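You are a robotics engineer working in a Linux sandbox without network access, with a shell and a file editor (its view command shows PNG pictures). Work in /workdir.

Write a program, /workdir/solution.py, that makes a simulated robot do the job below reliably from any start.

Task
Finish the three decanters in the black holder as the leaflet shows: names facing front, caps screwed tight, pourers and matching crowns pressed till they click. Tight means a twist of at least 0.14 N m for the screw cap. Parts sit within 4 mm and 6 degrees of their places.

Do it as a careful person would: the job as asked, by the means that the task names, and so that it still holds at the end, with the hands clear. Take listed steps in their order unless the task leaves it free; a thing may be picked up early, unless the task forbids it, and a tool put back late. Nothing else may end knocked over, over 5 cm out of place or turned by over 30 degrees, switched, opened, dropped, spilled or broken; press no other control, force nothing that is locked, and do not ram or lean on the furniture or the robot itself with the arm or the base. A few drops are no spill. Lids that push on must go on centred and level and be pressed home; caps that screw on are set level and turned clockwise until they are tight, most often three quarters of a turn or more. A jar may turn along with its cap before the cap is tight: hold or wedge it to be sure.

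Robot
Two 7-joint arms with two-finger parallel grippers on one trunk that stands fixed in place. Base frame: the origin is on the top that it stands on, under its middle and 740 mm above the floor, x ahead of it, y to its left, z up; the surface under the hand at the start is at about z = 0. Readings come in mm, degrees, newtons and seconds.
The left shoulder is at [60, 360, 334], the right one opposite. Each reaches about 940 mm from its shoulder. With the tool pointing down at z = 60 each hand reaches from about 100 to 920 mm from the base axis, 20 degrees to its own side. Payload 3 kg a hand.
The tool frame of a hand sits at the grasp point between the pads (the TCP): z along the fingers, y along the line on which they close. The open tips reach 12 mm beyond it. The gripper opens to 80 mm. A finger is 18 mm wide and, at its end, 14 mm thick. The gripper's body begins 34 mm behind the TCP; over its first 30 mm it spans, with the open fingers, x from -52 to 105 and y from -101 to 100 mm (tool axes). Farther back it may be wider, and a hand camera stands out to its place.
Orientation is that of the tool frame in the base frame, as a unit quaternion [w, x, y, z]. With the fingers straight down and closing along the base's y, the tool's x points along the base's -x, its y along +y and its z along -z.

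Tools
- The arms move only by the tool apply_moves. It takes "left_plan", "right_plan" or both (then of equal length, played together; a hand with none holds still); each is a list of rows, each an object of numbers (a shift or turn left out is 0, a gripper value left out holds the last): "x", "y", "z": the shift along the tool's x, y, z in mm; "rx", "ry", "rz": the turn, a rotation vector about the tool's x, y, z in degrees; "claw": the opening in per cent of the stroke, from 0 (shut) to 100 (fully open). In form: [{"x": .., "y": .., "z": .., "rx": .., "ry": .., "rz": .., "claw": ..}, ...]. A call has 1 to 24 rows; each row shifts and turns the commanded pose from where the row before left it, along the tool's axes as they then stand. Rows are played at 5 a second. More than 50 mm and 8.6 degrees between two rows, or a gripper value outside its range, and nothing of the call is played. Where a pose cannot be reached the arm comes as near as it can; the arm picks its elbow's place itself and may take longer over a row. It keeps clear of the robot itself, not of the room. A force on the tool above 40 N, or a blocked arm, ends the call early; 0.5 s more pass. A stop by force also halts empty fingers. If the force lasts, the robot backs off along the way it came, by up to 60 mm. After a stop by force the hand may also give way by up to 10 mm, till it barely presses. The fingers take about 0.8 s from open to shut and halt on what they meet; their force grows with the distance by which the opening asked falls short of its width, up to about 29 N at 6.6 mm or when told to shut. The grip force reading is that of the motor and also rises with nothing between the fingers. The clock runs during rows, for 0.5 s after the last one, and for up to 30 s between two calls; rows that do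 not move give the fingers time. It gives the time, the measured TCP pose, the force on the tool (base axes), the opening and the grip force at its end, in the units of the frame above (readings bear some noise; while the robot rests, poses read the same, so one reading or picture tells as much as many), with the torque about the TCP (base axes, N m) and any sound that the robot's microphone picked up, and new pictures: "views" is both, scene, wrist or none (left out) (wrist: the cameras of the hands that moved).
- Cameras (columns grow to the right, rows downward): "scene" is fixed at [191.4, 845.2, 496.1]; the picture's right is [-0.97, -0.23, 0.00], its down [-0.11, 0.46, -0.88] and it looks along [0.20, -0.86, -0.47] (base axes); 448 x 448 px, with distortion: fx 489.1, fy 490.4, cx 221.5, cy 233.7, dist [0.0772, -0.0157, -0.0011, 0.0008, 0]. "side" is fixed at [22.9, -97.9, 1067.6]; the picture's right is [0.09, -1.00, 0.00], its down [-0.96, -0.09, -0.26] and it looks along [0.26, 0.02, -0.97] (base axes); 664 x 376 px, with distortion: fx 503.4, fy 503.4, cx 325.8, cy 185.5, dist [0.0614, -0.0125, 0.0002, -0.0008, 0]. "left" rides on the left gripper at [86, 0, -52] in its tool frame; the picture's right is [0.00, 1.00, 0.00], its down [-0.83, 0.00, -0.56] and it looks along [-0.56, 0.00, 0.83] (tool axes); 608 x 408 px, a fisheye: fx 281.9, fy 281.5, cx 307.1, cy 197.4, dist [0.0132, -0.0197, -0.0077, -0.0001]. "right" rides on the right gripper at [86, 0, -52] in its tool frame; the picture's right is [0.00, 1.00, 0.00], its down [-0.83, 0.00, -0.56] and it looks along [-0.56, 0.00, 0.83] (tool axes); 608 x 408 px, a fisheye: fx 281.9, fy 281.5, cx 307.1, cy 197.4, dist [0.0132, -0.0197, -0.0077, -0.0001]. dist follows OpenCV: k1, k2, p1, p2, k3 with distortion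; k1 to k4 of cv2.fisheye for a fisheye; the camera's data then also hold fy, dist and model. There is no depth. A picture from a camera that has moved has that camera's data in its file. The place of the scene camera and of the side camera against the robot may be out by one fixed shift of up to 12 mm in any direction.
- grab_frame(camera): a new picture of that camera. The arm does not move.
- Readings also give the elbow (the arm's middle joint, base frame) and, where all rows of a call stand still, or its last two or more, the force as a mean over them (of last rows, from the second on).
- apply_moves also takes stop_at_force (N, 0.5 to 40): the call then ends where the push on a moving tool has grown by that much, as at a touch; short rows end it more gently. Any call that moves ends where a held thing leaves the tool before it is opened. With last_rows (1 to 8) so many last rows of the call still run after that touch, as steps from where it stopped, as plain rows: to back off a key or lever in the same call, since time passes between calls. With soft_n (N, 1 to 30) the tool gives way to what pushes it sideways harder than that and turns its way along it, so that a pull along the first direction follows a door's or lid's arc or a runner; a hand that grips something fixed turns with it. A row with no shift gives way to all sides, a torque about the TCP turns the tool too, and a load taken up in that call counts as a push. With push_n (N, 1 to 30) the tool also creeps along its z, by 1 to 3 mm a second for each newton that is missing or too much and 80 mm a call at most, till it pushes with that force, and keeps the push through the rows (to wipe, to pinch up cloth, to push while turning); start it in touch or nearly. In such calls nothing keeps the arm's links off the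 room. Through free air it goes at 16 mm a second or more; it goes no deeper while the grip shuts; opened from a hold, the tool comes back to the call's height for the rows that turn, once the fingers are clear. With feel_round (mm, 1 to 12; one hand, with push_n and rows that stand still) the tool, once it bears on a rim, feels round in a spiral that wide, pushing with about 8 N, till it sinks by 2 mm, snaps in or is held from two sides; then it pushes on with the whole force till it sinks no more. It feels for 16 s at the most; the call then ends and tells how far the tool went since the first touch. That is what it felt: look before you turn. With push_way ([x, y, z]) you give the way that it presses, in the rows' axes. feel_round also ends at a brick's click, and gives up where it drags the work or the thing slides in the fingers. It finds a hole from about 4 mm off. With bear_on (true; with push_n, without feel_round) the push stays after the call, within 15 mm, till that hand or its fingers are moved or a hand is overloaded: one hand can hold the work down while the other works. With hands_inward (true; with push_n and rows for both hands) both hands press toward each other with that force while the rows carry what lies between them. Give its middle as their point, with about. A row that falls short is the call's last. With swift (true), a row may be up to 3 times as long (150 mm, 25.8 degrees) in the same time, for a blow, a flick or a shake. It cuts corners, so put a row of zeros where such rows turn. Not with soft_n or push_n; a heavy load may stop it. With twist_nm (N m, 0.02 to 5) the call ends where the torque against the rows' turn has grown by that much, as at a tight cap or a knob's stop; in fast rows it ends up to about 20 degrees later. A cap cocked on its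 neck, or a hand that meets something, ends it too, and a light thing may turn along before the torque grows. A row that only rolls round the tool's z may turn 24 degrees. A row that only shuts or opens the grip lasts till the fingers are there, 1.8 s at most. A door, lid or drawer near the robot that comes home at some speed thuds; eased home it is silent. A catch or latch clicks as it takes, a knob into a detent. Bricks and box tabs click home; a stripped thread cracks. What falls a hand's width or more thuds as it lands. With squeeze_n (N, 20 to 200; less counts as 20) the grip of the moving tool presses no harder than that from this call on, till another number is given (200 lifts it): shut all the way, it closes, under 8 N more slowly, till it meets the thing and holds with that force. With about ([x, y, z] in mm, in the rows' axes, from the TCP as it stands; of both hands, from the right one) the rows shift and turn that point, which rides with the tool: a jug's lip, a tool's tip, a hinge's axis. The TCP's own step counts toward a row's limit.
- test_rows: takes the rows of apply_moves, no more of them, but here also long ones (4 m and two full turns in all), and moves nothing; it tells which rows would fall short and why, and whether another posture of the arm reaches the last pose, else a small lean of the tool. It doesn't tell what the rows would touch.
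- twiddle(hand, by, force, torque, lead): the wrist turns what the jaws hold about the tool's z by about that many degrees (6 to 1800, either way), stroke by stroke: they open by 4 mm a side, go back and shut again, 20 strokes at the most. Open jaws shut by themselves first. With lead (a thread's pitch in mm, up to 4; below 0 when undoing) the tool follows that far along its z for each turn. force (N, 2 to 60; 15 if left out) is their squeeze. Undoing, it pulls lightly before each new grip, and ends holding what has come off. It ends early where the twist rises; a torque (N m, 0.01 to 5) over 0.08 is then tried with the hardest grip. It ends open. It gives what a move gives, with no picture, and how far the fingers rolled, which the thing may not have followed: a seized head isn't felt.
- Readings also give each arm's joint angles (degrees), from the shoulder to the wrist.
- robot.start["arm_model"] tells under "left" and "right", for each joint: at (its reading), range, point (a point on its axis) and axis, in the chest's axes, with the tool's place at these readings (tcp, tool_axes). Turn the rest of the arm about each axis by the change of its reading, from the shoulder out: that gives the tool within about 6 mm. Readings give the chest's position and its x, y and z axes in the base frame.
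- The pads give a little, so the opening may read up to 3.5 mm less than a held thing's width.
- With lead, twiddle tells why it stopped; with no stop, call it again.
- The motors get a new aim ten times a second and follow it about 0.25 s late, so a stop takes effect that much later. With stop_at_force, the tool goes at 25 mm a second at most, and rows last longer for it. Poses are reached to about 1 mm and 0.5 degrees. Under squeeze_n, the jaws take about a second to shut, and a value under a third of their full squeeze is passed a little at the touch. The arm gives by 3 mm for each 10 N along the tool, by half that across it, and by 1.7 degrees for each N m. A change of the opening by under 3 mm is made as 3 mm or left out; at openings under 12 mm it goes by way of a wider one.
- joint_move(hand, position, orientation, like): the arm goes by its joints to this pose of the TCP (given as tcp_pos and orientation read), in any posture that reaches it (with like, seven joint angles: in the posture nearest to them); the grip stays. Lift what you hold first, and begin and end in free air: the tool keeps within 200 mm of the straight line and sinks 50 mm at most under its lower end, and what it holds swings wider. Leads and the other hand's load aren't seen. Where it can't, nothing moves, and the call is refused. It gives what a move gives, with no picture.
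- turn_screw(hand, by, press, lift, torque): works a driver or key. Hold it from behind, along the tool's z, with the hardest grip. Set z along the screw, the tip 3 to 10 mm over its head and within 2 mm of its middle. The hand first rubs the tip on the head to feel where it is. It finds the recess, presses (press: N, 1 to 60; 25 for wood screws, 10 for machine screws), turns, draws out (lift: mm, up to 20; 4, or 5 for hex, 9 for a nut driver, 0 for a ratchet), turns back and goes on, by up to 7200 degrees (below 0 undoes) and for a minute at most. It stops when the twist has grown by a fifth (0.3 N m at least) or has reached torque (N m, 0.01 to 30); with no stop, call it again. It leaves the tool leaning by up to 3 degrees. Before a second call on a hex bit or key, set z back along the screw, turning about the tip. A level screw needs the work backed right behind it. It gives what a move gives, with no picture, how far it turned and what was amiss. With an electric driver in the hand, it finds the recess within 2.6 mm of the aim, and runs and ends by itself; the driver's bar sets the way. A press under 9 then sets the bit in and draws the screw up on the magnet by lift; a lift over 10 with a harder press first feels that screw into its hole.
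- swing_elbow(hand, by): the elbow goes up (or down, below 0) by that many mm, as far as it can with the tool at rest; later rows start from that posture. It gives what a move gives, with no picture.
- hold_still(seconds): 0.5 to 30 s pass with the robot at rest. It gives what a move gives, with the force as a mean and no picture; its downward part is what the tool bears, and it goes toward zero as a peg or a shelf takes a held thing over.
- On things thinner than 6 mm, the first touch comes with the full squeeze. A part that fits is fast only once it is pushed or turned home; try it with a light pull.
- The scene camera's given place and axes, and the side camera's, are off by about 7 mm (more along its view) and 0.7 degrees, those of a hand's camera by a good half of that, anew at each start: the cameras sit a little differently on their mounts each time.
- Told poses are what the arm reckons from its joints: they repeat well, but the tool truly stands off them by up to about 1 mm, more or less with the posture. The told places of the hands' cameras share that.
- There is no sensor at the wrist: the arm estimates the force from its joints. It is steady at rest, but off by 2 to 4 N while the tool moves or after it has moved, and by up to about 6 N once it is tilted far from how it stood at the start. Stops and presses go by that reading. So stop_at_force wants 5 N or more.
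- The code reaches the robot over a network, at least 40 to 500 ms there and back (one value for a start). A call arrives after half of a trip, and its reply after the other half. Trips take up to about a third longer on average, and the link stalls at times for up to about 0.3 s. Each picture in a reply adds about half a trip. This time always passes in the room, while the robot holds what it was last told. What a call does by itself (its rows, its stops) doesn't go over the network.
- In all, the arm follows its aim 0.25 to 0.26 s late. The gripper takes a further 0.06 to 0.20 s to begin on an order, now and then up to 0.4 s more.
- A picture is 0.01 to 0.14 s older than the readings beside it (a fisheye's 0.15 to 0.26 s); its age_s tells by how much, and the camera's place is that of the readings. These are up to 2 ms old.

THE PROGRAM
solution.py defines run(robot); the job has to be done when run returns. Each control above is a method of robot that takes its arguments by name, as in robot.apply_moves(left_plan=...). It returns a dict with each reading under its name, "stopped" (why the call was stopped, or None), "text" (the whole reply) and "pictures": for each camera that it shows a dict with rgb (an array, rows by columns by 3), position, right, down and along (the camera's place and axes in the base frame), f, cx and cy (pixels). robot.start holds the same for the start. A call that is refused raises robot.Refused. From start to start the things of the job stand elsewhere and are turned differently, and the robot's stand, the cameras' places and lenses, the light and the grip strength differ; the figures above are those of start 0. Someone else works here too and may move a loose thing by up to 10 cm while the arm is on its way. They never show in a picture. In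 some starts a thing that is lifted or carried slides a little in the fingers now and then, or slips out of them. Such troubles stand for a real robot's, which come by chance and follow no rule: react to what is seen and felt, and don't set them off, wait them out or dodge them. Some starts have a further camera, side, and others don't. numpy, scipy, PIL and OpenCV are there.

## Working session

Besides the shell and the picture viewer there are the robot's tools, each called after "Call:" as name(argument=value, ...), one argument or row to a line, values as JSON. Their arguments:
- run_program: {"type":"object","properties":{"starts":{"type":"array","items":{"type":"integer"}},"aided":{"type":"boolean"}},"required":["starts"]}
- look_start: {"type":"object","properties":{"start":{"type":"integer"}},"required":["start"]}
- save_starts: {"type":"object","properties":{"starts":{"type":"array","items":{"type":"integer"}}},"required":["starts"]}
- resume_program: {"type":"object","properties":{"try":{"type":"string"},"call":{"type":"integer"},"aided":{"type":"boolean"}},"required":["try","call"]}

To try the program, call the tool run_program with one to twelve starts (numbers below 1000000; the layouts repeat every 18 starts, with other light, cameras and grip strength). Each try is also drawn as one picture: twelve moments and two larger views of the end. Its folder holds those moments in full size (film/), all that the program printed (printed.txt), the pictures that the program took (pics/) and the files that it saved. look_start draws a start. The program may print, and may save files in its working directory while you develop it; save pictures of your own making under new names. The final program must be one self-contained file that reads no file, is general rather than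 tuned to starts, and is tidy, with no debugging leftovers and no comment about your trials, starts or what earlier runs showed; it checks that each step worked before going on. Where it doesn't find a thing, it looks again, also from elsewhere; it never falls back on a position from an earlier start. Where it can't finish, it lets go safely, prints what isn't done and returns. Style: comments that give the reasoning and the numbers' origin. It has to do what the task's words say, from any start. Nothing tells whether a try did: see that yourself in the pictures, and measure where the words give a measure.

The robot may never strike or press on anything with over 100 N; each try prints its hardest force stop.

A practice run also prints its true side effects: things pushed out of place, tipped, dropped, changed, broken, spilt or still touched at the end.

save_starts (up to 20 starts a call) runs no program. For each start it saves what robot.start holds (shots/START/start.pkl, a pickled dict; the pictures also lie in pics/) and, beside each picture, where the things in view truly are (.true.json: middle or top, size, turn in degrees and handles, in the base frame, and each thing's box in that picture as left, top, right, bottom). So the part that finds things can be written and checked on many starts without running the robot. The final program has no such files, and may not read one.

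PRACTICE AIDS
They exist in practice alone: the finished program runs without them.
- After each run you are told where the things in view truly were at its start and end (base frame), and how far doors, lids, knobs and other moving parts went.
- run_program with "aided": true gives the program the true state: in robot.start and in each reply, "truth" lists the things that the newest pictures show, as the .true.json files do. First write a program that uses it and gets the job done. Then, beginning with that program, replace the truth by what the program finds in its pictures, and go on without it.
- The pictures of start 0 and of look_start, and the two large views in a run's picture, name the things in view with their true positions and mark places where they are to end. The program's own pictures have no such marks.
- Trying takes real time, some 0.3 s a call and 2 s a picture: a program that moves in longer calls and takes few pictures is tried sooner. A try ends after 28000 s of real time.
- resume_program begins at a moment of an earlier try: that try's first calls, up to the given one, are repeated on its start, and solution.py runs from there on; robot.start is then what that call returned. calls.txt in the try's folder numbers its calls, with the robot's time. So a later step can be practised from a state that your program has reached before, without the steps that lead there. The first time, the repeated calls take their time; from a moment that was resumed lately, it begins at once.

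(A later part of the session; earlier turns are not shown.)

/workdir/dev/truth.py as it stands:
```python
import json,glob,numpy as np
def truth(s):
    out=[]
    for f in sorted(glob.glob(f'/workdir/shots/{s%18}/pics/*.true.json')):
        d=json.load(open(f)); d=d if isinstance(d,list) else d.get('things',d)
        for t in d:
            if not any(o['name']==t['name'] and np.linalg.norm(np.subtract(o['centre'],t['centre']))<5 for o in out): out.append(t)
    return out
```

```bash
cd /workdir; for s in 2 5; do echo == $s; grep -v '^   \.' runs/017_start$s/log.txt | cut -c1-200 | awk '/pick pourer/{p=1} p' | head -40; done
```

```text
== 2
pick pourer left yaw 220 lean 10 (1.47, 26, 25, [65, 50, 10, 92, 4, 35, -72]) | at [243.7, -315.2, 15.1] true [245.0, -315.0, 15.0] yaw -90.0 tilt 0
refit by [1.5 1.1] like 1.0 | at [245.3, -314.1, 15.1] true [245.0, -315.0, 15.0] yaw -90.0 tilt 0
came down: off [ 0.05 -0.24 -0.58]
   tight 62/98 [ 0.4 -0.  -0.5]
hold n 86 change [11.7 -0.3  2. ] [-0.  21.2 -0. ] like 0.036880630630630636 | at [291.3, -155.1, 183.9] true [294.0, -151.0, 180.0] yaw -46.0 tilt 1
   tight 76/102 [ 0.7  0.9 -0.2]
hold n 87 change [ 0.7  0.9 -0.2] [0. 0. 0.] like -0.23404255319148934 | at [293.6, -150.2, 181.0] true [298.0, -149.0, 176.0] yaw -104.0 tilt 22
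seat moved [ 0.38 -0.26] | at [294.6, -149.6, 76.0] yaw 0.2 true [294.0, -150.0, 76.0] yaw 90.0 tilt 0
came down: off [ 0.06  0.13 -0.18]
touched at 143.4 rest 133.5 shift 0.0,0.0 off [0.3 0.3] heard  | at [294.4, -150.0, 156.5] true [298.0, -149.0, 152.0] yaw -104.0 tilt 22
came down: off [-0.28 -0.87 -0.04]
touched at 143.3 rest 133.5 shift 1.1,0.0 off [1.  0.7] heard  | at [293.8, -150.4, 156.4] true [298.0, -150.0, 151.0] yaw -105.0 tilt 22
came down: off [-0.57 -0.07  0.04]
touched at 143.6 rest 133.5 shift -1.1,0.0 off [-0.6  0.4] heard  | at [295.2, -149.9, 156.7] true [299.0, -149.0, 152.0] yaw -105.0 tilt 23
came down: off [ 0.12 -0.29  0.44]
touched at 143.4 rest 133.5 shift 0.0,1.1 off [-0.2  1.2] heard  | at [295.0, -150.8, 156.5] true [299.0, -150.0, 152.0] yaw -105.0 tilt 23
came down: off [ 0.8  -0.04 -0.31]
touched at 143.5 rest 133.5 shift 0.0,-1.1 off [-0.3 -0.1] heard  | at [295.0, -149.5, 156.6] true [299.0, -148.0, 152.0] yaw -105.0 tilt 23
SETBACK green pourer: the pourer does not go on
   tight 70/94 [ 0.1 -0.1 -0.1]
hold n 83 change [-12.3  -2.6  -7.3] [-0.1  4.5 -0. ] like -0.11666666666666664 | at [306.5, -144.3, 173.3] true [298.0, -148.0, 176.0] yaw -105.0 tilt 23
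   tight 68/106 [-0.7 -0.3 -0.1]
hold n 83 change [-11.1  -1.4  -1.4] [-0.   2.1  0. ] like -0.1428571428571429 | at [306.0, -146.2, 179.9] true [287.0, -153.0, 185.0] yaw -104.0 tilt 27
   tight 58/114 [-1.1  0.4 -0.1]
hold n 75 change [-13.8  -1.   -0.1] [ 0. -1. -0.] like -0.15476190476190477 | at [308.0, -146.3, 181.4] true [276.0, -157.0, 187.0] yaw -124.0 tilt 30
seat moved [0.07 0.05] | at [294.7, -149.6, 76.0] yaw 0.7 true [295.0, -150.0, 76.0] yaw 90.0 tilt 0
came down: off [0.16 0.03 0.07]
touched at 129.2 rest 133.5 shift 0.0,0.0 off [-0.2  0.6] heard  | at [295.0, -150.2, 142.3] true [263.0, -161.0, 147.0] yaw -124.0 tilt 29
SETBACK green pourer: the pourer did not click
   tight 66/102 [-0.5 -1.  -0.4]
hold n 107 change [-7.8 -1.5 -4.6] [0. 4. 0.] like 0.15841584158415845 | at [303.4, -146.8, 178.8] true [265.0, -160.0, 186.0] yaw -132.0 tilt 1
   tight 112/132 [ 0.6 -0.6 -0.1]
hold n 129 change [ 0.6 -0.6 -0.1] [ 0.   0.1 -0. ] like 0.20952380952380956 | at [294.2, -149.1, 181.6] true [257.0, -163.0, 192.0] yaw -132.0 tilt 3
seat moved [ 0.67 -0.02] | at [295.4, -149.6, 76.0] yaw 0.9 true [296.0, -150.0, 76.0] yaw 90.0 tilt 0
came down: off [-0.6  -0.1   0.14]
touched at 129.1 rest 133.5 shift 0.0,0.0 off [0.4 0.2] heard  | at [295.0, -149.9, 142.2] true [258.0, -163.0, 153.0] yaw -132.0 tilt 3
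SETBACK green pourer: the pourer did not click
   tight 104/136 [ 1.4 -0.2 -0.2]
hold n 120 change [ 1.4 -0.2 -0.2] [-0.   0.1  0. ] like 0.13809523809523816 | at [293.7, -149.4, 181.1] true [258.0, -163.0, 192.0] yaw -133.0 tilt 3
seat moved [-0.1  -0.09] | at [295.3, -149.7, 76.0] yaw 1.1 true [296.0, -150.0, 76.0] yaw 90.0 tilt 0
== 5
pick pourer left yaw 335 lean -15 (1.15, 29, 34, [66, 56, 9, 76, 4, 59, 44]) | at [244.4, -315.3, 15.1] true [245.0, -315.0, 15.0] yaw -90.0 tilt 0
refit by [ 0. -0.] like 1.0 | at [244.4, -315.4, 15.1] true [245.0, -315.0, 15.0] yaw -90.0 tilt 0
came down: off [ 0.18  0.47 -0.42]
   tight 64/103 [-0.7 -0.4 -0.2]
hold n 84 change [-5.7  0.4 -5.4] [  0.  -29.8  -0. ] like 0.48780487804878053 | at [293.8, -152.2, 177.1] true [295.0, -150.0, 179.0] yaw -163.0 tilt 8
SETBACK green pourer: the left arm has no clear way
SETBACK green pourer: the left arm has no clear way
SETBACK green pourer: the left arm has no clear way
SETBACK green pourer: the left arm has no clear way
SETBACK green pourer: the left arm has no clear way
SETBACK green pourer: the left arm has no clear way
```

```bash
cd /workdir; for s in 1 7; do echo == $s; grep -n -B7 -A3 'slipped' runs/017_start$s/log.txt | cut -c1-330; done
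```

```text
== 1
476-   . #411 796 l apply 1x{x:0.3,y:0.3,z:17.8} {'stop_at_force': 9} at [409.9, -156.1, 46.1] j [53, 38, 3, 109, -4, 33, -162] F [2.6, 0.7, -0.4] T [-0.07, 0.35, 0.18] w 59.6  
477-   . #412 797 l apply 1x{x:0.2,y:-0.2,z:12.1} {'stop_at_force': 9} at [410.3, -156.5, 33.8] j [52, 40, 3, 109, -4, 32, -162] F [1.7, 0.5, -0.4] T [-0.17, 0.34, 0.09] w 59.6  
478-came down: off [ 0.01 -0.46 -0.2 ]
479-   . #413 799 l apply 1x{claw:0.0}  at [410.2, -156.4, 33.8] j [52, 40, 3, 109, -4, 32, -162] F [1.8, 0.5, -0.4] T [-0.16, 0.34, 0.09] w 41.6  
480-   . #414 800 l apply 3x{z:-7.3}  at [410.1, -156.0, 56.2] j [52, 37, 4, 110, -4, 34, -161] F [3.5, 0.4, -1.7] T [-0.06, 0.56, -0.07] w 41.6  
481-   . #415 801 l apply 1x{z:-25.0}  at [410.5, -156.2, 80.5] j [53, 34, 3, 110, -3, 36, -162] F [1.2, 0.0, -1.6] T [0.05, 0.14, -0.09] w 42.0  
482-   . #416 802 l joint   at [410.6, -156.3, 81.3] j [53, 34, 3, 110, -3, 36, -162] F [1.4, 0.0, -0.5] T [0.01, 0.13, -0.02] w 0.0 stopped (left hand): the held thing left the tool; the commanded pose is now the measured one {'LIKE': [54.0, 16.0, 3.0, 118.0, -1.0, 46.0, -163.0]}
483:SETBACK green crown: the green crown has slipped out of the fingers | at [410.5, -156.2, 71.0] true [395.0, -190.0, 21.0] yaw -28.0 tilt 90
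484-   . #417 804 l apply 1x{claw:75.0}  at [410.5, -156.3, 81.2] j [53, 34, 3, 110, -3, 36, -162] F [1.4, 0.0, -0.4] T [0.0, 0.11, -0.02] w 59.6  
485-   . #418 805 l apply 4x{z:-10.0}  at [410.1, -156.0, 121.0] j [52, 29, 4, 111, -3, 40, -162] F [1.1, -0.1, 0.0] T [-0.09, 0.2, -0.08] w 59.6  
486-   . #419 808 l joint   at [369.4, -163.4, 173.7] j [55, 22, 4, 114, -3, 44, -86] F [2.3, 0.7, -0.3] T [-0.13, 0.37, 0.0] w 59.6  
== 7
161-   . #144 234 l apply 1x{x:-1.8,y:-0.1,z:18.5} {'stop_at_force': 9} at [427.4, 36.5, 25.8] j [34, 27, 6, 135, 3, 21, 52] F [0.0, 0.9, 1.7] T [-0.08, -0.09, 0.16] w 62.2  
162-   . #145 235 l apply 1x{x:-0.9,z:11.3} {'stop_at_force': 9} at [427.1, 36.8, 15.2] j [34, 29, 6, 135, 3, 19, 52] F [1.2, -0.3, 0.1] T [0.05, -0.04, 0.15] w 62.2  
163-came down: off [-0.13  0.38  0.46]
164-   . #146 236 l apply 1x{claw:0.0}  at [427.4, 37.1, 15.1] j [34, 29, 6, 135, 3, 19, 52] F [1.2, -0.5, 0.2] T [0.05, -0.04, 0.14] w 40.5  
165-   . #147 238 l apply 3x{x:0.6,z:-7.3}  at [427.3, 36.9, 36.8] j [34, 26, 6, 136, 3, 22, 52] F [-0.3, -0.7, 0.0] T [0.05, -0.15, 0.04] w 40.5  
166-   . #148 238 l apply 1x{x:2.2,z:-24.9}  at [427.2, 36.8, 62.3] j [34, 21, 7, 137, 4, 25, 52] F [1.1, 0.6, -0.5] T [-0.06, -0.05, 0.04] w 40.5  
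167-   . #149 240 l joint   at [412.1, 1.8, 112.9] j [41, 16, 4, 135, 4, 33, 45] F [-0.1, 1.7, -0.5] T [-0.25, -0.16, -0.17] w 0.0 stopped (left hand): the held thing left the tool; the commanded pose is now the measured one {'LIKE': [55.0, 6.0, -3.0, 131.0, 4.0, 47.0, 34.0]}
168:SETBACK green collar: the collar has slipped out of the fingers | at [411.9, 1.8, 103.8] true [421.0, 12.0, 6.0] yaw -32.0 tilt 0
169-   . #150 242 l apply 1x{claw:77.5}  at [412.0, 2.0, 111.7] j [40, 16, 4, 135, 4, 33, 45] F [-0.1, 0.6, -1.1] T [-0.13, -0.14, -0.16] w 62.4  
170-   . #151 243 l apply 4x{x:0.8,y:0.1,z:-9.7}  at [411.6, 2.5, 150.4] j [40, 10, 5, 135, 4, 38, 45] F [-1.3, 0.0, -1.0] T [0.02, -0.26, 0.06] w 62.4  
171-   . #152 245 l joint   at [566.0, 145.4, 478.2] j [20, -13, 2, 117, 2, 57, 22] F [-0.1, -0.2, -1.0] T [-0.09, -0.18, 0.0] w 62.4  
--
190-refit by [1.1 0.7] like 1.0 | at [138.1, 32.7, 6.0] true [137.0, 32.0, 6.0] yaw -179.0 tilt 0
191-   . #173 286 r apply 2x{x:6.6,y:0.2,z:16.2} {'stop_at_force': 9} at [138.9, 32.7, 45.7] j [59, 19, 16, 143, 8, 36, -158] F [0.2, 0.4, 2.7] T [0.07, 0.18, 0.03] w 62.4  
192-   . #174 288 r apply 1x{x:5.4,y:-0.6,z:16.5} {'stop_at_force': 9} at [138.1, 33.0, 28.9] j [59, 22, 15, 142, 7, 34, -157] F [0.4, 0.9, 2.3] T [0.07, 0.19, 0.21] w 62.4  
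193-   . #175 289 r apply 1x{x:4.1,y:0.1,z:11.7} {'stop_at_force': 9} at [137.9, 32.7, 15.9] j [59, 25, 15, 142, 7, 32, -157] F [0.0, 1.5, 2.9] T [-0.1, 0.22, 0.11] w 62.4  
194-came down: off [-0.23 -0.03 -0.45]
195-   . #176 290 r apply 1x{claw:0.0}  at [137.9, 32.7, 15.9] j [59, 25, 15, 142, 7, 32, -157] F [0.0, 1.5, 2.8] T [-0.11, 0.24, 0.1] w 39.9  
196-   . #177 292 r apply 3x{x:-2.5,z:-6.9}  at [138.1, 32.5, 38.3] j [58, 21, 16, 143, 8, 35, -157] F [-0.4, -0.7, 0.5] T [0.1, 0.1, -0.18] w 20.4 stopped in row 3 (right hand): the held thing left the tool; the commanded pose is now the measured one 
197:SETBACK green collar: the collar has slipped out of the fingers | at [138.2, 32.6, 28.4] true [138.0, 32.0, 6.0] yaw -179.0 tilt 0
198-   . #178 294 r apply 1x{claw:77.5}  at [138.0, 32.5, 38.3] j [58, 21, 16, 143, 8, 35, -157] F [-0.4, -0.7, 0.7] T [0.1, 0.1, -0.17] w 61.9  
199-   . #179 295 r apply 5x{x:-2.8,z:-7.5}  at [137.6, 32.0, 78.6] j [57, 14, 18, 144, 9, 40, -158] F [0.3, -0.3, 1.0] T [0.1, 0.38, -0.24] w 61.9  
200-   . #180 297 r joint   at [138.6, 32.6, 148.1] j [56, 3, 20, 144, 12, 51, -158] F [-0.1, 1.2, 1.0] T [-0.05, 0.2, -0.05] w 61.9  {'LIKE': [60.0, 3.0, 15.0, 144.0, 12.0, 51.0, -159.0]}
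```

```bash
cd /workdir; for s in 1 2 3 5 6 7; do echo == $s; grep -v '^   \.' runs/017_start$s/log.txt | grep -E '^hold|SETB|struck' | cut -c1-170 | head -22; done
```

```text
== 1
hold n 123 change [0.1 0.  0.1] [-0.  -0.2 -0.4] like 0.8956521739130435 | at [294.7, -49.8, 122.8] yaw -0.1 true [295.0, -49.0, 123.0] yaw 90.0 tilt 0
hold n 159 change [-0.1 -0.1 -0.3] [ 0.1 -0.3  1.4] like 0.8343949044585989 | at [295.0, 60.1, 123.1] yaw 1.4 true [295.0, 61.0, 124.0] yaw 92.0 tilt 0
hold n 84 change [-0.2  0.2 -0. ] [0.  0.  0.3] like 0.8525641025641025 | at [294.6, 170.6, 122.8] yaw 0.2 true [296.0, 170.0, 123.0] yaw -90.0 tilt 0
hold n 83 change [-0.4 -0.1 -0.1] [-0.  0. -0.] like 1.0 | at [294.0, -49.0, 173.6] true [294.0, -49.0, 174.0] yaw -115.0 tilt 0
hold n 82 change [ 0.1 -0.2  0.1] [ 0.  0. -0.] like 1.0 | at [295.2, 60.3, 174.1] true [295.0, 61.0, 174.0] yaw -51.0 tilt 0
hold n 83 change [ 0.1 -0.1  0. ] [0. 0. 0.] like 1.0 | at [294.0, 170.3, 173.6] true [294.0, 171.0, 174.0] yaw 138.0 tilt 0
hold n 94 change [ 0.4  0.5 -0.2] [ 0.  -0.1  0. ] like 0.7575757575757576 | at [294.6, -49.7, 180.5] true [294.0, -50.0, 181.0] yaw 60.0 tilt 0
hold n 91 change [ 0.2  0.5 -0.2] [ 0.  -0.2  0. ] like 0.5952380952380953 | at [295.9, 59.8, 181.0] true [296.0, 59.0, 181.0] yaw 60.0 tilt 0
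hold n 126 change [ 0.4  0.5 -0.1] [-0.  -0.1 -0. ] like 0.6136363636363636 | at [294.9, 168.7, 181.1] true [295.0, 168.0, 181.0] yaw -150.0 tilt 1
hold n 77 change [ 0.2  0.5 -0. ] [ 0. -0.  0.] like 1.0 | at [295.1, -49.1, 200.3] true [295.0, -50.0, 200.0] yaw -98.0 tilt 0
hold n 76 change [ 0.   0.7 -0.1] [0. 0. 0.] like 1.0 | at [296.2, 60.5, 200.4] true [296.0, 60.0, 200.0] yaw -68.0 tilt 0
hold n 60 change [ 0.4  0.6 -0.1] [ 0. -0.  0.] like 1.0 | at [294.3, 169.3, 200.3] true [294.0, 169.0, 200.0] yaw 35.0 tilt 0
SETBACK green crown: the green crown has slipped out of the fingers | at [410.5, -156.2, 71.0] true [395.0, -190.0, 21.0] yaw -28.0 tilt 90
struck out green crown 0.44 | at [391.3, -191.3, 23.5] true [395.0, -190.0, 21.0] yaw -28.0 tilt 90
SETBACK green crown: something has been moved near the green crown
SETBACK green crown: the fingers closed on 57.5 mm, which is not the green crown
SETBACK green crown: the fingers closed on 56.9 mm, which is not the green crown
SETBACK green crown: the fingers closed on 52.5 mm, which is not the green crown
SETBACK green crown: the fingers closed on 53.1 mm, which is not the green crown
== 2
hold n 135 change [-0.9 -0.2 -0. ] [0.2 0.  0.6] like 0.9236641221374046 | at [294.3, -148.2, 123.1] yaw 0.5 true [294.0, -150.0, 123.0] yaw 91.0 tilt 0
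hold n 120 change [ 0.1 -0.4 -0.2] [ 0.   0.1 -1. ] like 0.9385245901639344 | at [294.6, -40.4, 122.7] yaw -1.0 true [295.0, -39.0, 123.0] yaw -90.0 tilt 0
hold n 129 change [0.4 0.3 0. ] [-0.  -0.   0.4] like 0.9356060606060606 | at [294.6, 70.2, 123.1] yaw 0.5 true [295.0, 71.0, 123.0] yaw -92.0 tilt 0
hold n 80 change [-0.3 -0.2 -0.1] [ 0. -0.  0.] like 0.9864864864864865 | at [294.4, -148.8, 173.4] true [294.0, -150.0, 174.0] yaw 51.0 tilt 0
hold n 74 change [-0.7 -0.2 -0.1] [-0. -0. -0.] like 1.0 | at [294.5, -39.7, 173.6] true [295.0, -41.0, 173.0] yaw 177.0 tilt 0
hold n 87 change [-0.1 -0.1 -0.1] [ 0.  0. -0.] like 1.0 | at [294.4, 69.0, 173.9] true [295.0, 70.0, 174.0] yaw -29.0 tilt 0
hold n 86 change [11.7 -0.3  2. ] [-0.  21.2 -0. ] like 0.036880630630630636 | at [291.3, -155.1, 183.9] true [294.0, -151.0, 180.0] yaw -46.0 tilt 1
hold n 87 change [ 0.7  0.9 -0.2] [0. 0. 0.] like -0.23404255319148934 | at [293.6, -150.2, 181.0] true [298.0, -149.0, 176.0] yaw -104.0 tilt 22
SETBACK green pourer: the pourer does not go on
hold n 83 change [-12.3  -2.6  -7.3] [-0.1  4.5 -0. ] like -0.11666666666666664 | at [306.5, -144.3, 173.3] true [298.0, -148.0, 176.0] yaw -105.0 tilt 23
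hold n 83 change [-11.1  -1.4  -1.4] [-0.   2.1  0. ] like -0.1428571428571429 | at [306.0, -146.2, 179.9] true [287.0, -153.0, 185.0] yaw -104.0 tilt 27
hold n 75 change [-13.8  -1.   -0.1] [ 0. -1. -0.] like -0.15476190476190477 | at [308.0, -146.3, 181.4] true [276.0, -157.0, 187.0] yaw -124.0 tilt 30
SETBACK green pourer: the pourer did not click
hold n 107 change [-7.8 -1.5 -4.6] [0. 4. 0.] like 0.15841584158415845 | at [303.4, -146.8, 178.8] true [265.0, -160.0, 186.0] yaw -132.0 tilt 1
hold n 129 change [ 0.6 -0.6 -0.1] [ 0.   0.1 -0. ] like 0.20952380952380956 | at [294.2, -149.1, 181.6] true [257.0, -163.0, 192.0] yaw -132.0 tilt 3
SETBACK green pourer: the pourer did not click
hold n 120 change [ 1.4 -0.2 -0.2] [-0.   0.1  0. ] like 0.13809523809523816 | at [293.7, -149.4, 181.1] true [258.0, -163.0, 192.0] yaw -133.0 tilt 3
SETBACK green pourer: the pourer did not click
hold n 114 change [ 1.4 -0.5  0. ] [ 0.  -0.2 -0. ] like 0.20792079207920794 | at [293.8, -149.5, 181.1] true [260.0, -163.0, 192.0] yaw -133.0 tilt 3
SETBACK green pourer: the pourer did not click
hold n 125 change [-0.1 -0.1 -0.1] [0. 0. 0.] like 0.13366336633663367 | at [295.4, -149.1, 181.1] true [261.0, -163.0, 191.0] yaw -133.0 tilt 3
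SETBACK green pourer: the pourer did not click
== 3
hold n 139 change [-0.3 -0.2 -0.1] [ 0.2 -0.   0.3] like 0.7126865671641791 | at [295.4, -49.6, 123.3] yaw -179.7 true [295.0, -50.0, 124.0] yaw -90.0 tilt 0
hold n 167 change [-0.8 -0.1 -0.2] [ 0.1 -0.1  0.5] like 0.9155405405405406 | at [294.6, 59.4, 122.7] yaw 0.6 true [295.0, 60.0, 123.0] yaw -90.0 tilt 0
hold n 74 change [-0.2 -0.1 -0.1] [ 0.   0.  -0.9] like 1.0 | at [295.3, 170.1, 123.0] yaw 179.1 true [295.0, 171.0, 123.0] yaw -90.0 tilt 0
hold n 87 change [-0.1 -0.2 -0.1] [-0. -0.  0.] like 1.0 | at [295.3, -50.1, 173.8] true [295.0, -49.0, 174.0] yaw 24.0 tilt 0
hold n 86 change [ 0.1 -0.2 -0. ] [ 0.1  0.1 -0. ] like 1.0 | at [295.7, 60.5, 173.9] true [295.0, 61.0, 174.0] yaw -60.0 tilt 0
hold n 87 change [ 0.4 -0.1 -0. ] [0. 0. 0.] like 1.0 | at [294.6, 170.3, 174.0] true [294.0, 170.0, 174.0] yaw -101.0 tilt 0
hold n 95 change [ 0.7 -0.1 -0.1] [ 0.  -0.1  0. ] like 0.421875 | at [295.0, -50.4, 181.2] true [295.0, -50.0, 182.0] yaw 60.0 tilt 0
hold n 94 change [-1.1  0.1 -0.3] [0. 0. 0.] like -0.07500000000000001 | at [296.2, 62.1, 180.5] true [296.0, 61.0, 180.0] yaw 35.0 tilt 2
hold n 118 change [0.3 0.  0. ] [-0.  -0.1  0. ] like 0.3958333333333333 | at [294.9, 169.5, 180.4] true [295.0, 170.0, 181.0] yaw -149.0 tilt 0
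hold n 77 change [ 0.3 -0.   0.2] [ 0. -0. -0.] like 1.0 | at [294.5, -51.3, 200.9] true [294.0, -52.0, 201.0] yaw -18.0 tilt 0
hold n 75 change [ 0.2 -0.   0.1] [0. 0. 0.] like 1.0 | at [295.3, 60.0, 200.4] true [295.0, 59.0, 200.0] yaw -24.0 tilt 0
hold n 84 change [-0.  -0.2 -0.1] [-0. -0.  0.] like 1.0 | at [294.3, 170.3, 200.8] true [294.0, 170.0, 201.0] yaw 22.0 tilt 0
hold n 107 change [ 0.1 -0.1  0.3] [ 0.  -0.1 -0. ] like 0.963302752293578 | at [294.7, -50.6, 210.9] true [295.0, -50.0, 211.0] yaw -3.0 tilt 0
hold n 100 change [0.1 0.1 0.4] [ 0.  -0.1 -0. ] like 1.0 | at [295.8, 59.8, 210.4] true [296.0, 60.0, 210.0] yaw 115.0 tilt 0
hold n 99 change [ 0.8 -0.1  0.3] [ 0.  -0.1 -0. ] like 0.946078431372549 | at [294.4, 171.2, 211.1] true [294.0, 171.0, 211.0] yaw -2.0 tilt 0
== 5
hold n 102 change [-0.1  0.1 -0.1] [-0.  -0.   0.7] like 0.75 | at [294.9, -149.7, 122.8] yaw 0.9 true [295.0, -150.0, 123.0] yaw -89.0 tilt 0
hold n 132 change [ 0.8  0.  -0.3] [ 0.1  0.2 -0.1] like 0.9511278195488723 | at [294.9, -39.7, 122.4] yaw -0.1 true [296.0, -40.0, 123.0] yaw -90.0 tilt 0
hold n 109 change [ 0.3  0.3 -0.1] [-0.   0.1  0. ] like 0.8413461538461539 | at [295.0, 70.5, 123.2] yaw -0.0 true [296.0, 70.0, 123.0] yaw 90.0 tilt 0
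hold n 78 change [-0.   0.  -0.2] [0.  0.1 0. ] like 1.0 | at [295.1, -149.8, 173.5] true [295.0, -150.0, 174.0] yaw -28.0 tilt 0
hold n 80 change [-0.1  0.2 -0.1] [-0.  0.  0.] like 0.9722222222222222 | at [294.6, -40.0, 174.5] true [295.0, -41.0, 174.0] yaw -133.0 tilt 0
hold n 86 change [-0.1  0.  -0.1] [0. 0. 0.] like 1.0 | at [294.8, 70.0, 173.7] true [295.0, 70.0, 174.0] yaw -52.0 tilt 0
hold n 84 change [-5.7  0.4 -5.4] [  0.  -29.8  -0. ] like 0.48780487804878053 | at [293.8, -152.2, 177.1] true [295.0, -150.0, 179.0] yaw -163.0 tilt 8
SETBACK green pourer: the left arm has no clear way
SETBACK green pourer: the left arm has no clear way
SETBACK green pourer: the left arm has no clear way
SETBACK green pourer: the left arm has no clear way
SETBACK green pourer: the left arm has no clear way
SETBACK green pourer: the left arm has no clear way
== 6
hold n 110 change [-0.6 -0.1 -0.1] [-0.  -0.   0.4] like 0.75 | at [294.7, -100.7, 122.8] yaw 0.4 true [295.0, -100.0, 123.0] yaw -90.0 tilt 0
hold n 154 change [-0.5 -0.  -0.2] [ 0.1 -0.1  1.8] like 0.920863309352518 | at [294.8, 10.0, 123.1] yaw 1.8 true [295.0, 11.0, 123.0] yaw -88.0 tilt 0
hold n 95 change [-0.3  0.1 -0. ] [-0.  -0.  -0.4] like 0.9775280898876404 | at [294.7, 119.3, 122.8] yaw 179.8 true [295.0, 120.0, 123.0] yaw 90.0 tilt 0
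hold n 82 change [0.6 0.5 0.1] [-0.  0.  0.] like 1.0 | at [295.2, -100.6, 173.9] true [295.0, -101.0, 174.0] yaw -75.0 tilt 0
hold n 77 change [0.2 0.5 0. ] [-0.   0.1  0. ] like 1.0 | at [295.5, 10.6, 173.8] true [295.0, 10.0, 174.0] yaw 162.0 tilt 0
hold n 77 change [0.1 0.4 0. ] [0. 0. 0.] like 0.984375 | at [295.3, 120.8, 174.0] true [295.0, 120.0, 174.0] yaw -73.0 tilt 0
hold n 89 change [ 1.3  0.4 -0.2] [ 0. -0.  0.] like 0.75 | at [295.6, -101.8, 181.2] true [295.0, -101.0, 182.0] yaw -60.0 tilt 0
hold n 131 change [ 0.2  0.4 -0.1] [ 0.  0. -0.] like 0.5476190476190477 | at [295.8, 11.2, 180.6] true [296.0, 11.0, 181.0] yaw 180.0 tilt 0
hold n 125 change [ 0.5  0.4 -0.1] [ 0.  -0.1 -0. ] like 0.782608695652174 | at [295.4, 120.2, 181.0] true [295.0, 120.0, 181.0] yaw 150.0 tilt 1
hold n 63 change [-1.   0.5  0.3] [ 0.  -3.3 -0. ] like 1.0 | at [295.9, -99.6, 200.7] true [295.0, -100.0, 201.0] yaw -105.0 tilt 0
hold n 74 change [ 0.1  0.  -0. ] [-0.  0.  0.] like 1.0 | at [295.7, -99.3, 200.6] true [295.0, -100.0, 201.0] yaw -105.0 tilt 3
hold n 69 change [0.2 0.6 0. ] [ 0. -0. -0.] like 1.0 | at [296.1, 10.7, 200.3] true [296.0, 10.0, 200.0] yaw 128.0 tilt 0
hold n 66 change [0.3 0.4 0.1] [ 0. -0.  0.] like 1.0 | at [294.8, 120.8, 201.0] true [294.0, 121.0, 201.0] yaw 62.0 tilt 0
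hold n 116 change [ 0.5  0.6 -0. ] [ 0. -0.  0.] like 1.0 | at [295.9, -100.2, 210.3] true [296.0, -100.0, 211.0] yaw -47.0 tilt 0
hold n 118 change [ 0.2 -0.3  0.3] [-0. -0.  0.] like 0.9823008849557522 | at [296.6, 11.4, 210.5] true [296.0, 12.0, 210.0] yaw 50.0 tilt 0
hold n 120 change [ 0.3 -0.2  0.5] [-0.  -0.1 -0. ] like 0.990990990990991 | at [295.1, 121.5, 211.1] true [295.0, 123.0, 211.0] yaw 131.0 tilt 0
== 7
hold n 102 change [ 0.   0.2 -0.1] [ 0.  -0.1  0.2] like 0.8514851485148515 | at [295.5, -149.5, 123.1] yaw 0.3 true [295.0, -150.0, 123.0] yaw 90.0 tilt 0
hold n 144 change [-0.1  0.4 -0.2] [-0.1 -0.3 -0.3] like 0.791095890410959 | at [295.0, -40.2, 122.8] yaw 179.6 true [294.0, -40.0, 123.0] yaw -91.0 tilt 0
hold n 126 change [ 0.3  1.1 -0.1] [-0.2  0.   2.3] like 0.9389312977099237 | at [293.9, 70.4, 122.9] yaw 2.6 true [295.0, 70.0, 123.0] yaw -90.0 tilt 0
SETBACK green collar: the collar has slipped out of the fingers | at [411.9, 1.8, 103.8] true [421.0, 12.0, 6.0] yaw -32.0 tilt 0
SETBACK green collar: the collar has slipped out of the fingers | at [138.2, 32.6, 28.4] true [138.0, 32.0, 6.0] yaw -179.0 tilt 0
hold n 79 change [ 0.1  0.5 -0.2] [-0.   0.1 -0. ] like 1.0 | at [295.4, -149.6, 173.5] true [295.0, -149.0, 174.0] yaw 121.0 tilt 0
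hold n 89 change [-0.2  0.7 -0.1] [ 0.  0. -0.] like 1.0 | at [295.2, -39.6, 173.0] true [296.0, -39.0, 173.0] yaw 58.0 tilt 0
hold n 87 change [ 0.2  0.6 -0.1] [-0.  0. -0.] like 1.0 | at [294.9, 69.8, 173.2] true [295.0, 70.0, 173.0] yaw 19.0 tilt 0
hold n 92 change [ 0.7  0.  -0.4] [ 0.  -0.1  0. ] like 0.6153846153846154 | at [294.9, -150.9, 180.5] true [295.0, -151.0, 181.0] yaw -30.0 tilt 0
hold n 99 change [ 0.4  0.3 -0.1] [0. 0. 0.] like 0.5833333333333334 | at [293.6, -39.8, 180.6] true [294.0, -40.0, 181.0] yaw 120.0 tilt 0
hold n 112 change [ 0.2  0.2 -0.2] [ 0.  0. -0.] like 0.47727272727272724 | at [294.6, 70.8, 180.4] true [295.0, 71.0, 181.0] yaw 121.0 tilt 0
hold n 75 change [ 0.2  0.1 -0.2] [ 0. -0.  0.] like 1.0 | at [294.8, -150.4, 199.8] true [295.0, -151.0, 200.0] yaw 141.0 tilt 0
hold n 61 change [-0.1  0.2 -0.1] [0. 0. 0.] like 0.9565217391304348 | at [293.9, -40.2, 199.8] true [294.0, -41.0, 200.0] yaw 57.0 tilt 0
hold n 79 change [0.3 0.6 0.1] [ 0. -0. -0.] like 1.0 | at [294.6, 70.1, 200.9] true [295.0, 70.0, 201.0] yaw 175.0 tilt 0
hold n 102 change [ 0.1  0.2 -0.2] [ 0. -0. -0.] like 1.0 | at [294.5, -150.2, 210.7] true [294.0, -151.0, 211.0] yaw 29.0 tilt 0
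hold n 113 change [0.1 0.5 0. ] [-0. -0. -0.] like 0.9663461538461539 | at [294.4, -39.8, 210.3] true [295.0, -39.0, 210.0] yaw 11.0 tilt 0
hold n 115 change [-0.2  0.7  0.4] [-0.  -0.1 -0. ] like 1.0 | at [294.5, 68.8, 211.0] true [295.0, 70.0, 211.0] yaw 36.0 tilt 0
```

```bash
cd /workdir; cat tmp/ls.py tmp/crop.py tmp/mv.py dev/off.py; python3 tmp/ls.py 017_start5 | tail -6; python3 tmp/ls.py 017_start2 | grep -i pourer | head -6;  python3 tmp/ls.py 017_start1 | tail -16
```

```text
import pickle,sys,glob,numpy as np
for f in sorted(glob.glob(f'runs/{sys.argv[1]}/v*.pkl')):
    d=pickle.load(open(f,'rb')); l=-d['pose'][:3,0]
    print(f[-7:-4],d['side'][0],d['pose'][:3,3].round().astype(int).tolist(),int(np.degrees(np.arctan2(l[1],l[0]))),d['held'] or '',end=' | ')
import sys,pickle; sys.path.insert(0,'dev')
from vu import mont
# usage: crop.py scale cols x0,y0,x1,y1 run:idx,idx ...
sc=float(sys.argv[1]); cols=int(sys.argv[2]); x0,y0,x1,y1=map(int,sys.argv[3].split(',')); ims=[]
for a in sys.argv[4:]:
    r,ix=a.split(':')
    for i in ix.split(','): ims.append(pickle.load(open(f'runs/{r}/v{int(i):03d}.pkl','rb'))['pic']['rgb'][::-1,::-1][y0:y1,x0:x1])
mont(ims,cols,'tmp/a.png',sc)
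import sys,pickle; sys.path.insert(0,'dev')
from vu import mont
# usage: mv.py scale cols run:idx,idx ...
sc=float(sys.argv[1]); cols=int(sys.argv[2]); ims=[]
for a in sys.argv[3:]:
    r,ix=a.split(':')
    for i in ix.split(','): ims.append(pickle.load(open(f'runs/{r}/v{int(i):03d}.pkl','rb'))['pic']['rgb'][::-1,::-1])
mont(ims,cols,'tmp/a.png',sc)
# offline harness: loads the source without the debug hooks
import pickle,glob,sys,time,re
sys.path.insert(0,'/workdir/dev')
from truth import truth
from vu import mont
for f in sorted(glob.glob('/workdir/src/[a-y]_*.py')): exec(compile(open(f).read(),f,'exec'))
class FA: pass
def load(run,idx=None,mounts=False):
    arms={s:FA() for s in ('left','right')}
    for s,a in arms.items(): a.mount=None; a.side=s
    V=[]
    for f in sorted(glob.glob(f'/workdir/runs/{run}/v*.pkl')):
        if idx and int(f[-7:-4]) not in idx: continue
        d=pickle.load(open(f,'rb')); a=arms[d['side']]; a.pose=d['pose']; a.width=d['width']
        if a.mount is None:
            pc=d['pic']; a.mount=inverse(a.pose)@frame(pc['position'],np.c_[pc['right'],pc['down'],pc['along']])
        if mounts is True: a.mount=d['mount']
        elif mounts: a.mount=mounts[d['side']]
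        v=View(d['pic'],a); v.truth=d['truth']; v.n=int(f[-7:-4]); v.d=d; V.append(v)
    return arms,V
def six(T): return np.r_[T[:3,3],turn_vector(T[:3,:3])].round(2).tolist()
def drawfit(thing,k=0,scale=3,pad=12):
    view,pts,e,n=thing.found[k]
    if not len(e): return np.zeros((10,10,3),np.uint8)
    p=view.project(carried(thing.pose,pts)); o=view.outline(thing)[1]
    al=np.vstack([e,o]); lo=np.maximum(al.min(0).astype(int)-pad,0); hi=al.max(0).astype(int)+pad
    im=cv2.resize(view.raw[lo[1]:hi[1],lo[0]:hi[0]],None,fx=scale,fy=scale,interpolation=cv2.INTER_CUBIC)
    for q in o: cv2.circle(im,tuple(((q-lo+.5)*scale).astype(int)),0,(255,255,255))
    for a,b,nn in zip(e,p,n):
        x=(a-b)@nn; cv2.line(im,tuple(((b-lo+.5)*scale).astype(int)),tuple(((b+nn*x*3-lo+.5)*scale).astype(int)),(255,0,255) if abs(x)>.7 else (0,255,255))
    return im[::-1,::-1]
001 l [400, 330, 410] 0  | 002 l [330, 170, 410] 0  | 003 l [330, 0, 410] 0  | 004 r [400, -330, 410] 0  | 005 r [330, -170, 410] 0  | 006 r [330, 0, 410] 0  | 007 r [315, -40, 230] -29  | 008 r [315, -40, 230] 60  | 009 r [315, -40, 230] 149  | 010 r [315, -40, 230] -119  | 011 l [315, -39, 230] 29  | 012 l [315, -40, 230] -59  | 013 l [315, -40, 230] -150  | 014 l [315, -40, 231] 120  | 015 l [380, 235, 192] -15  | 016 l [295, -150, 181] -159 ('decanter', 'green') | 017 l [294, -151, 209] -160  | 018 r [424, -150, 270] -180  | 019 r [185, 179, 188] 155  | 020 r [295, -40, 179] 82 ('decanter', 'blue') | 021 r [294, -41, 207] 82  | 022 r [425, -40, 270] -179  | 023 r [433, 358, 191] -140  | 024 r [296, 70, 181] 57 ('decanter', 'red') | 025 r [295, 70, 209] 57  | 026 l [425, 70, 270] 179  | 027 l [192, -20, 80] 24  | 028 l [295, -150, 183] 174 ('collar', 'gold') | 029 l [295, -150, 182] -95 ('collar', 'gold') | 030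 l [294, -150, 203] -95  | 031 l [209, -155, 80] 0  | 032 l [295, -40, 184] -179 ('collar', 'gold') | 033 l [294, -40, 184] -90 ('collar', 'gold') | 034 l [295, -40, 204] -90  | 035 l [200, -247, 80] -104  | 036 l [295, 70, 183] 135 ('collar', 'gold') | 037 l [295, 70, 183] -134 ('collar', 'gold') | 038 l [296, 70, 204] -134  | 039 l [244, -315, 96] -24  | 040 l [294, -150, 196] -24 ('pourer', 'pale') | 041 l [294, -150, 196] -114 ('pourer', 'pale') | 042 l [301, -154, 198] -24 ('pourer', 'pale') | 043 l [302, -154, 198] -24 ('pourer', 'pale') | 044 l [301, -154, 199] -24 ('pourer', 'pale') | 045 l [301, -154, 199] -24 ('pourer', 'pale') | 046 l [302, -154, 198] -24 ('pourer', 'pale') | 047 l [301, -154, 199] -24 ('pourer', 'pale') | 001 l [400, 329, 410] 0  | 002 l [330, 170, 410] 0  | 003 l [330, 0, 410] 0  | 004 r [400, -330, 410] 0  | 005 r [330, -170, 410] 0  | 006 r [330, 0, 410] 0  | 007 r [311, -40, 230] -30  | 008 r [311, -40, 230] 60  | 009 r [311, -40, 230] 149  | 010 r [311, -40, 230] -120  | 011 l [311, -39, 230] 30  | 012 l [311, -39, 231] -60  | 013 l [311, -39, 230] -149  | 014 l [311, -39, 230] 120  | 015 l [452, 232, 190] 44  | 016 l [294, -149, 179] -112 ('decanter', 'green') | 017 l [294, -150, 207] -113  | 018 r [424, -150, 270] -179  | 019 r [226, 191, 190] 125  | 020 r [294, -40, 180] 80 ('decanter', 'blue') | 021 r [294, -42, 208] 81  | 022 r [424, -40, 270] -180  | 023 r [309, 299, 189] 120  | 024 r [295, 70, 179] 107 ('decanter', 'red') | 025 r [295, 68, 207] 106  | 026 l [425, 70, 270] -179  | 027 l [393, 135, 79] -149  | 028 l [294, -149, 182] -30 ('collar', 'gold') | 029 l [295, -149, 181] -120 ('collar', 'gold') | 030 l [294, -149, 203] -120  | 031 l [467, 1, 80] 0  | 032 l [296, -40, 182] 179 ('collar', 'gold') | 033 l [295, -40, 182] -90 ('collar',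 'gold') | 034 l [294, -38, 204] -90  | 035 r [388, -39, 80] -179  | 036 r [295, 70, 183] -179 ('collar', 'gold') | 037 r [294, 69, 183] 90 ('collar', 'gold') | 038 r [294, 69, 204] 90  | 039 l [244, -315, 96] -139  | 040 l [294, -149, 196] 160 ('pourer', 'pale') | 041 l [294, -150, 196] -109 ('pourer', 'pale') | 042 l [296, -160, 190] 100 ('pourer', 'pale') | 043 l [304, -148, 190] -169 ('pourer', 'pale') | 044 l [297, -160, 191] 100 ('pourer', 'pale') | 045 l [305, -147, 191] -169 ('pourer', 'pale') | 046 l [293, -149, 199] 100 ('pourer', 'pale') | 047 l [294, -152, 199] -169 ('pourer', 'pale') | 048 l [289, -138, 200] 99 ('pourer', 'pale') | 049 l [284, -155, 201] -170 ('pourer', 'pale') | 050 l [286, -125, 200] 100 ('pourer', 'pale') | 051 l [270, -159, 201] -170 ('pourer', 'pale') | 052 l [283, -118, 206] 100 ('pourer', 'pale') | 053 l [263, -161, 206] -169 ('pourer', 'pale') | 054 l [283, -119, 206] 100 ('pourer', 'pale') | 055 l [264, -162, 206] -169 ('pourer', 'pale') | 056 l [283, -120, 206] 100 ('pourer', 'pale') | 057 l [266, -162, 206] -169 ('pourer', 'pale') | 058 l [283, -122, 206] 100 ('pourer', 'pale') | 059 l [267, -162, 206] -169 ('pourer', 'pale') | 
001 l [400, 330, 410] 0  | 002 l [330, 170, 410] 0  | 003 l [330, 0, 410] 0  | 004 r [400, -330, 410] 0  | 005 r [330, -170, 410] 0  | 006 r [330, 0, 410] 0  | 007 r [311, 52, 230] -29  | 008 r [311, 52, 230] 60  | 009 r [311, 52, 230] 149  | 010 r [311, 52, 230] -119  | 011 l [310, 52, 230] 30  | 012 l [311, 52, 230] -59  | 013 l [311, 52, 230] -149  | 014 l [311, 52, 230] 119  | 015 r [377, 324, 190] -119  | 016 r [295, -49, 179] 72 ('decanter', 'green') | 017 r [294, -50, 207] 72  | 018 r [425, -50, 270] 179  | 019 r [214, 341, 192] 160  | 020 r [295, 60, 181] 66 ('decanter', 'blue') | 021 r [296, 60, 209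] 65  | 022 r [424, 60, 270] -180  | 023 l [313, 480, 192] 14  | 024 l [294, 170, 181] -29 ('decanter', 'red') | 025 l [294, 170, 210] -29  | 026 r [425, 170, 270] -179  | 027 r [369, 152, 81] -179  | 028 r [294, -49, 183] -119 ('collar', 'gold') | 029 r [293, -49, 183] 150 ('collar', 'gold') | 030 r [294, -50, 204] 150  | 031 r [428, 36, 80] 20  | 032 r [295, 60, 183] 20 ('collar', 'gold') | 033 r [295, 60, 183] 110 ('collar', 'gold') | 034 r [295, 59, 203] 110  | 035 r [444, -45, 80] 15  | 036 r [293, 170, 183] 15 ('collar', 'gold') | 037 r [294, 170, 182] 105 ('collar', 'gold') | 038 r [295, 168, 203] 105  | 039 l [245, -216, 94] 110  | 040 l [294, -50, 195] 170 ('pourer', 'pale') | 041 l [294, -50, 195] -100 ('pourer', 'pale') | 042 l [294, -49, 232] -100  | 043 l [244, -270, 95] 114  | 044 l [295, 60, 196] -5 ('pourer', 'pale') | 045 l [295, 60, 196] -95 ('pourer', 'pale') | 046 l [295, 61, 236] -95  | 047 l [245, -325, 96] -14  | 048 l [295, 169, 197] 15 ('pourer', 'pale') | 049 l [294, 169, 197] -74 ('pourer', 'pale') | 050 l [294, 171, 236] -74  | 051 l [321, -206, 93] 30  | 052 l [294, -49, 211] -179 ('cap', 'gold') | 053 l [295, -49, 210] -90 ('cap', 'gold') | 054 l [294, -50, 231] -115  | 055 l [321, -280, 93] -109  | 056 l [295, 62, 212] -19 ('cap', 'gold') | 057 l [296, 61, 212] -109 ('cap', 'gold') | 058 l [294, 60, 230] -63  | 059 l [332, -407, 96] 114  | 060 l [294, 170, 213] -5 ('cap', 'gold') | 061 l [294, 170, 213] -94 ('cap', 'gold') | 062 l [294, 170, 230] -108  | 063 l [410, -155, 99] 139  | 064 l [281, -156, 270] 0  | 065 r [475, -269, 270] 120  | 066 l [475, -43, 270] -119  | 067 l [391, -192, 99] -64  | 068 l [261, -191, 270] 0  | 069 r [456, -304, 270] 120  | 070 l [456, -78, 271] -119  | 071 l [394, -185, 99] 119  | 072 l [397, -188, 98] -74  |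 073 l [395, -188, 99] -74  | 074 l [388, -182, 99] -79  | 
```

```bash
cd /workdir; python3 tmp/crop.py 2.6 4 230,110,380,270 017_start5:39,40,41,42 017_start2:39,40,41,43 017_start1:40,41,44,45; cp tmp/a.png tmp/b.png; python3 tmp/mv.py 0.85 3 017_start1:63,64,65,66,67,72
```

```text
(no output)
```

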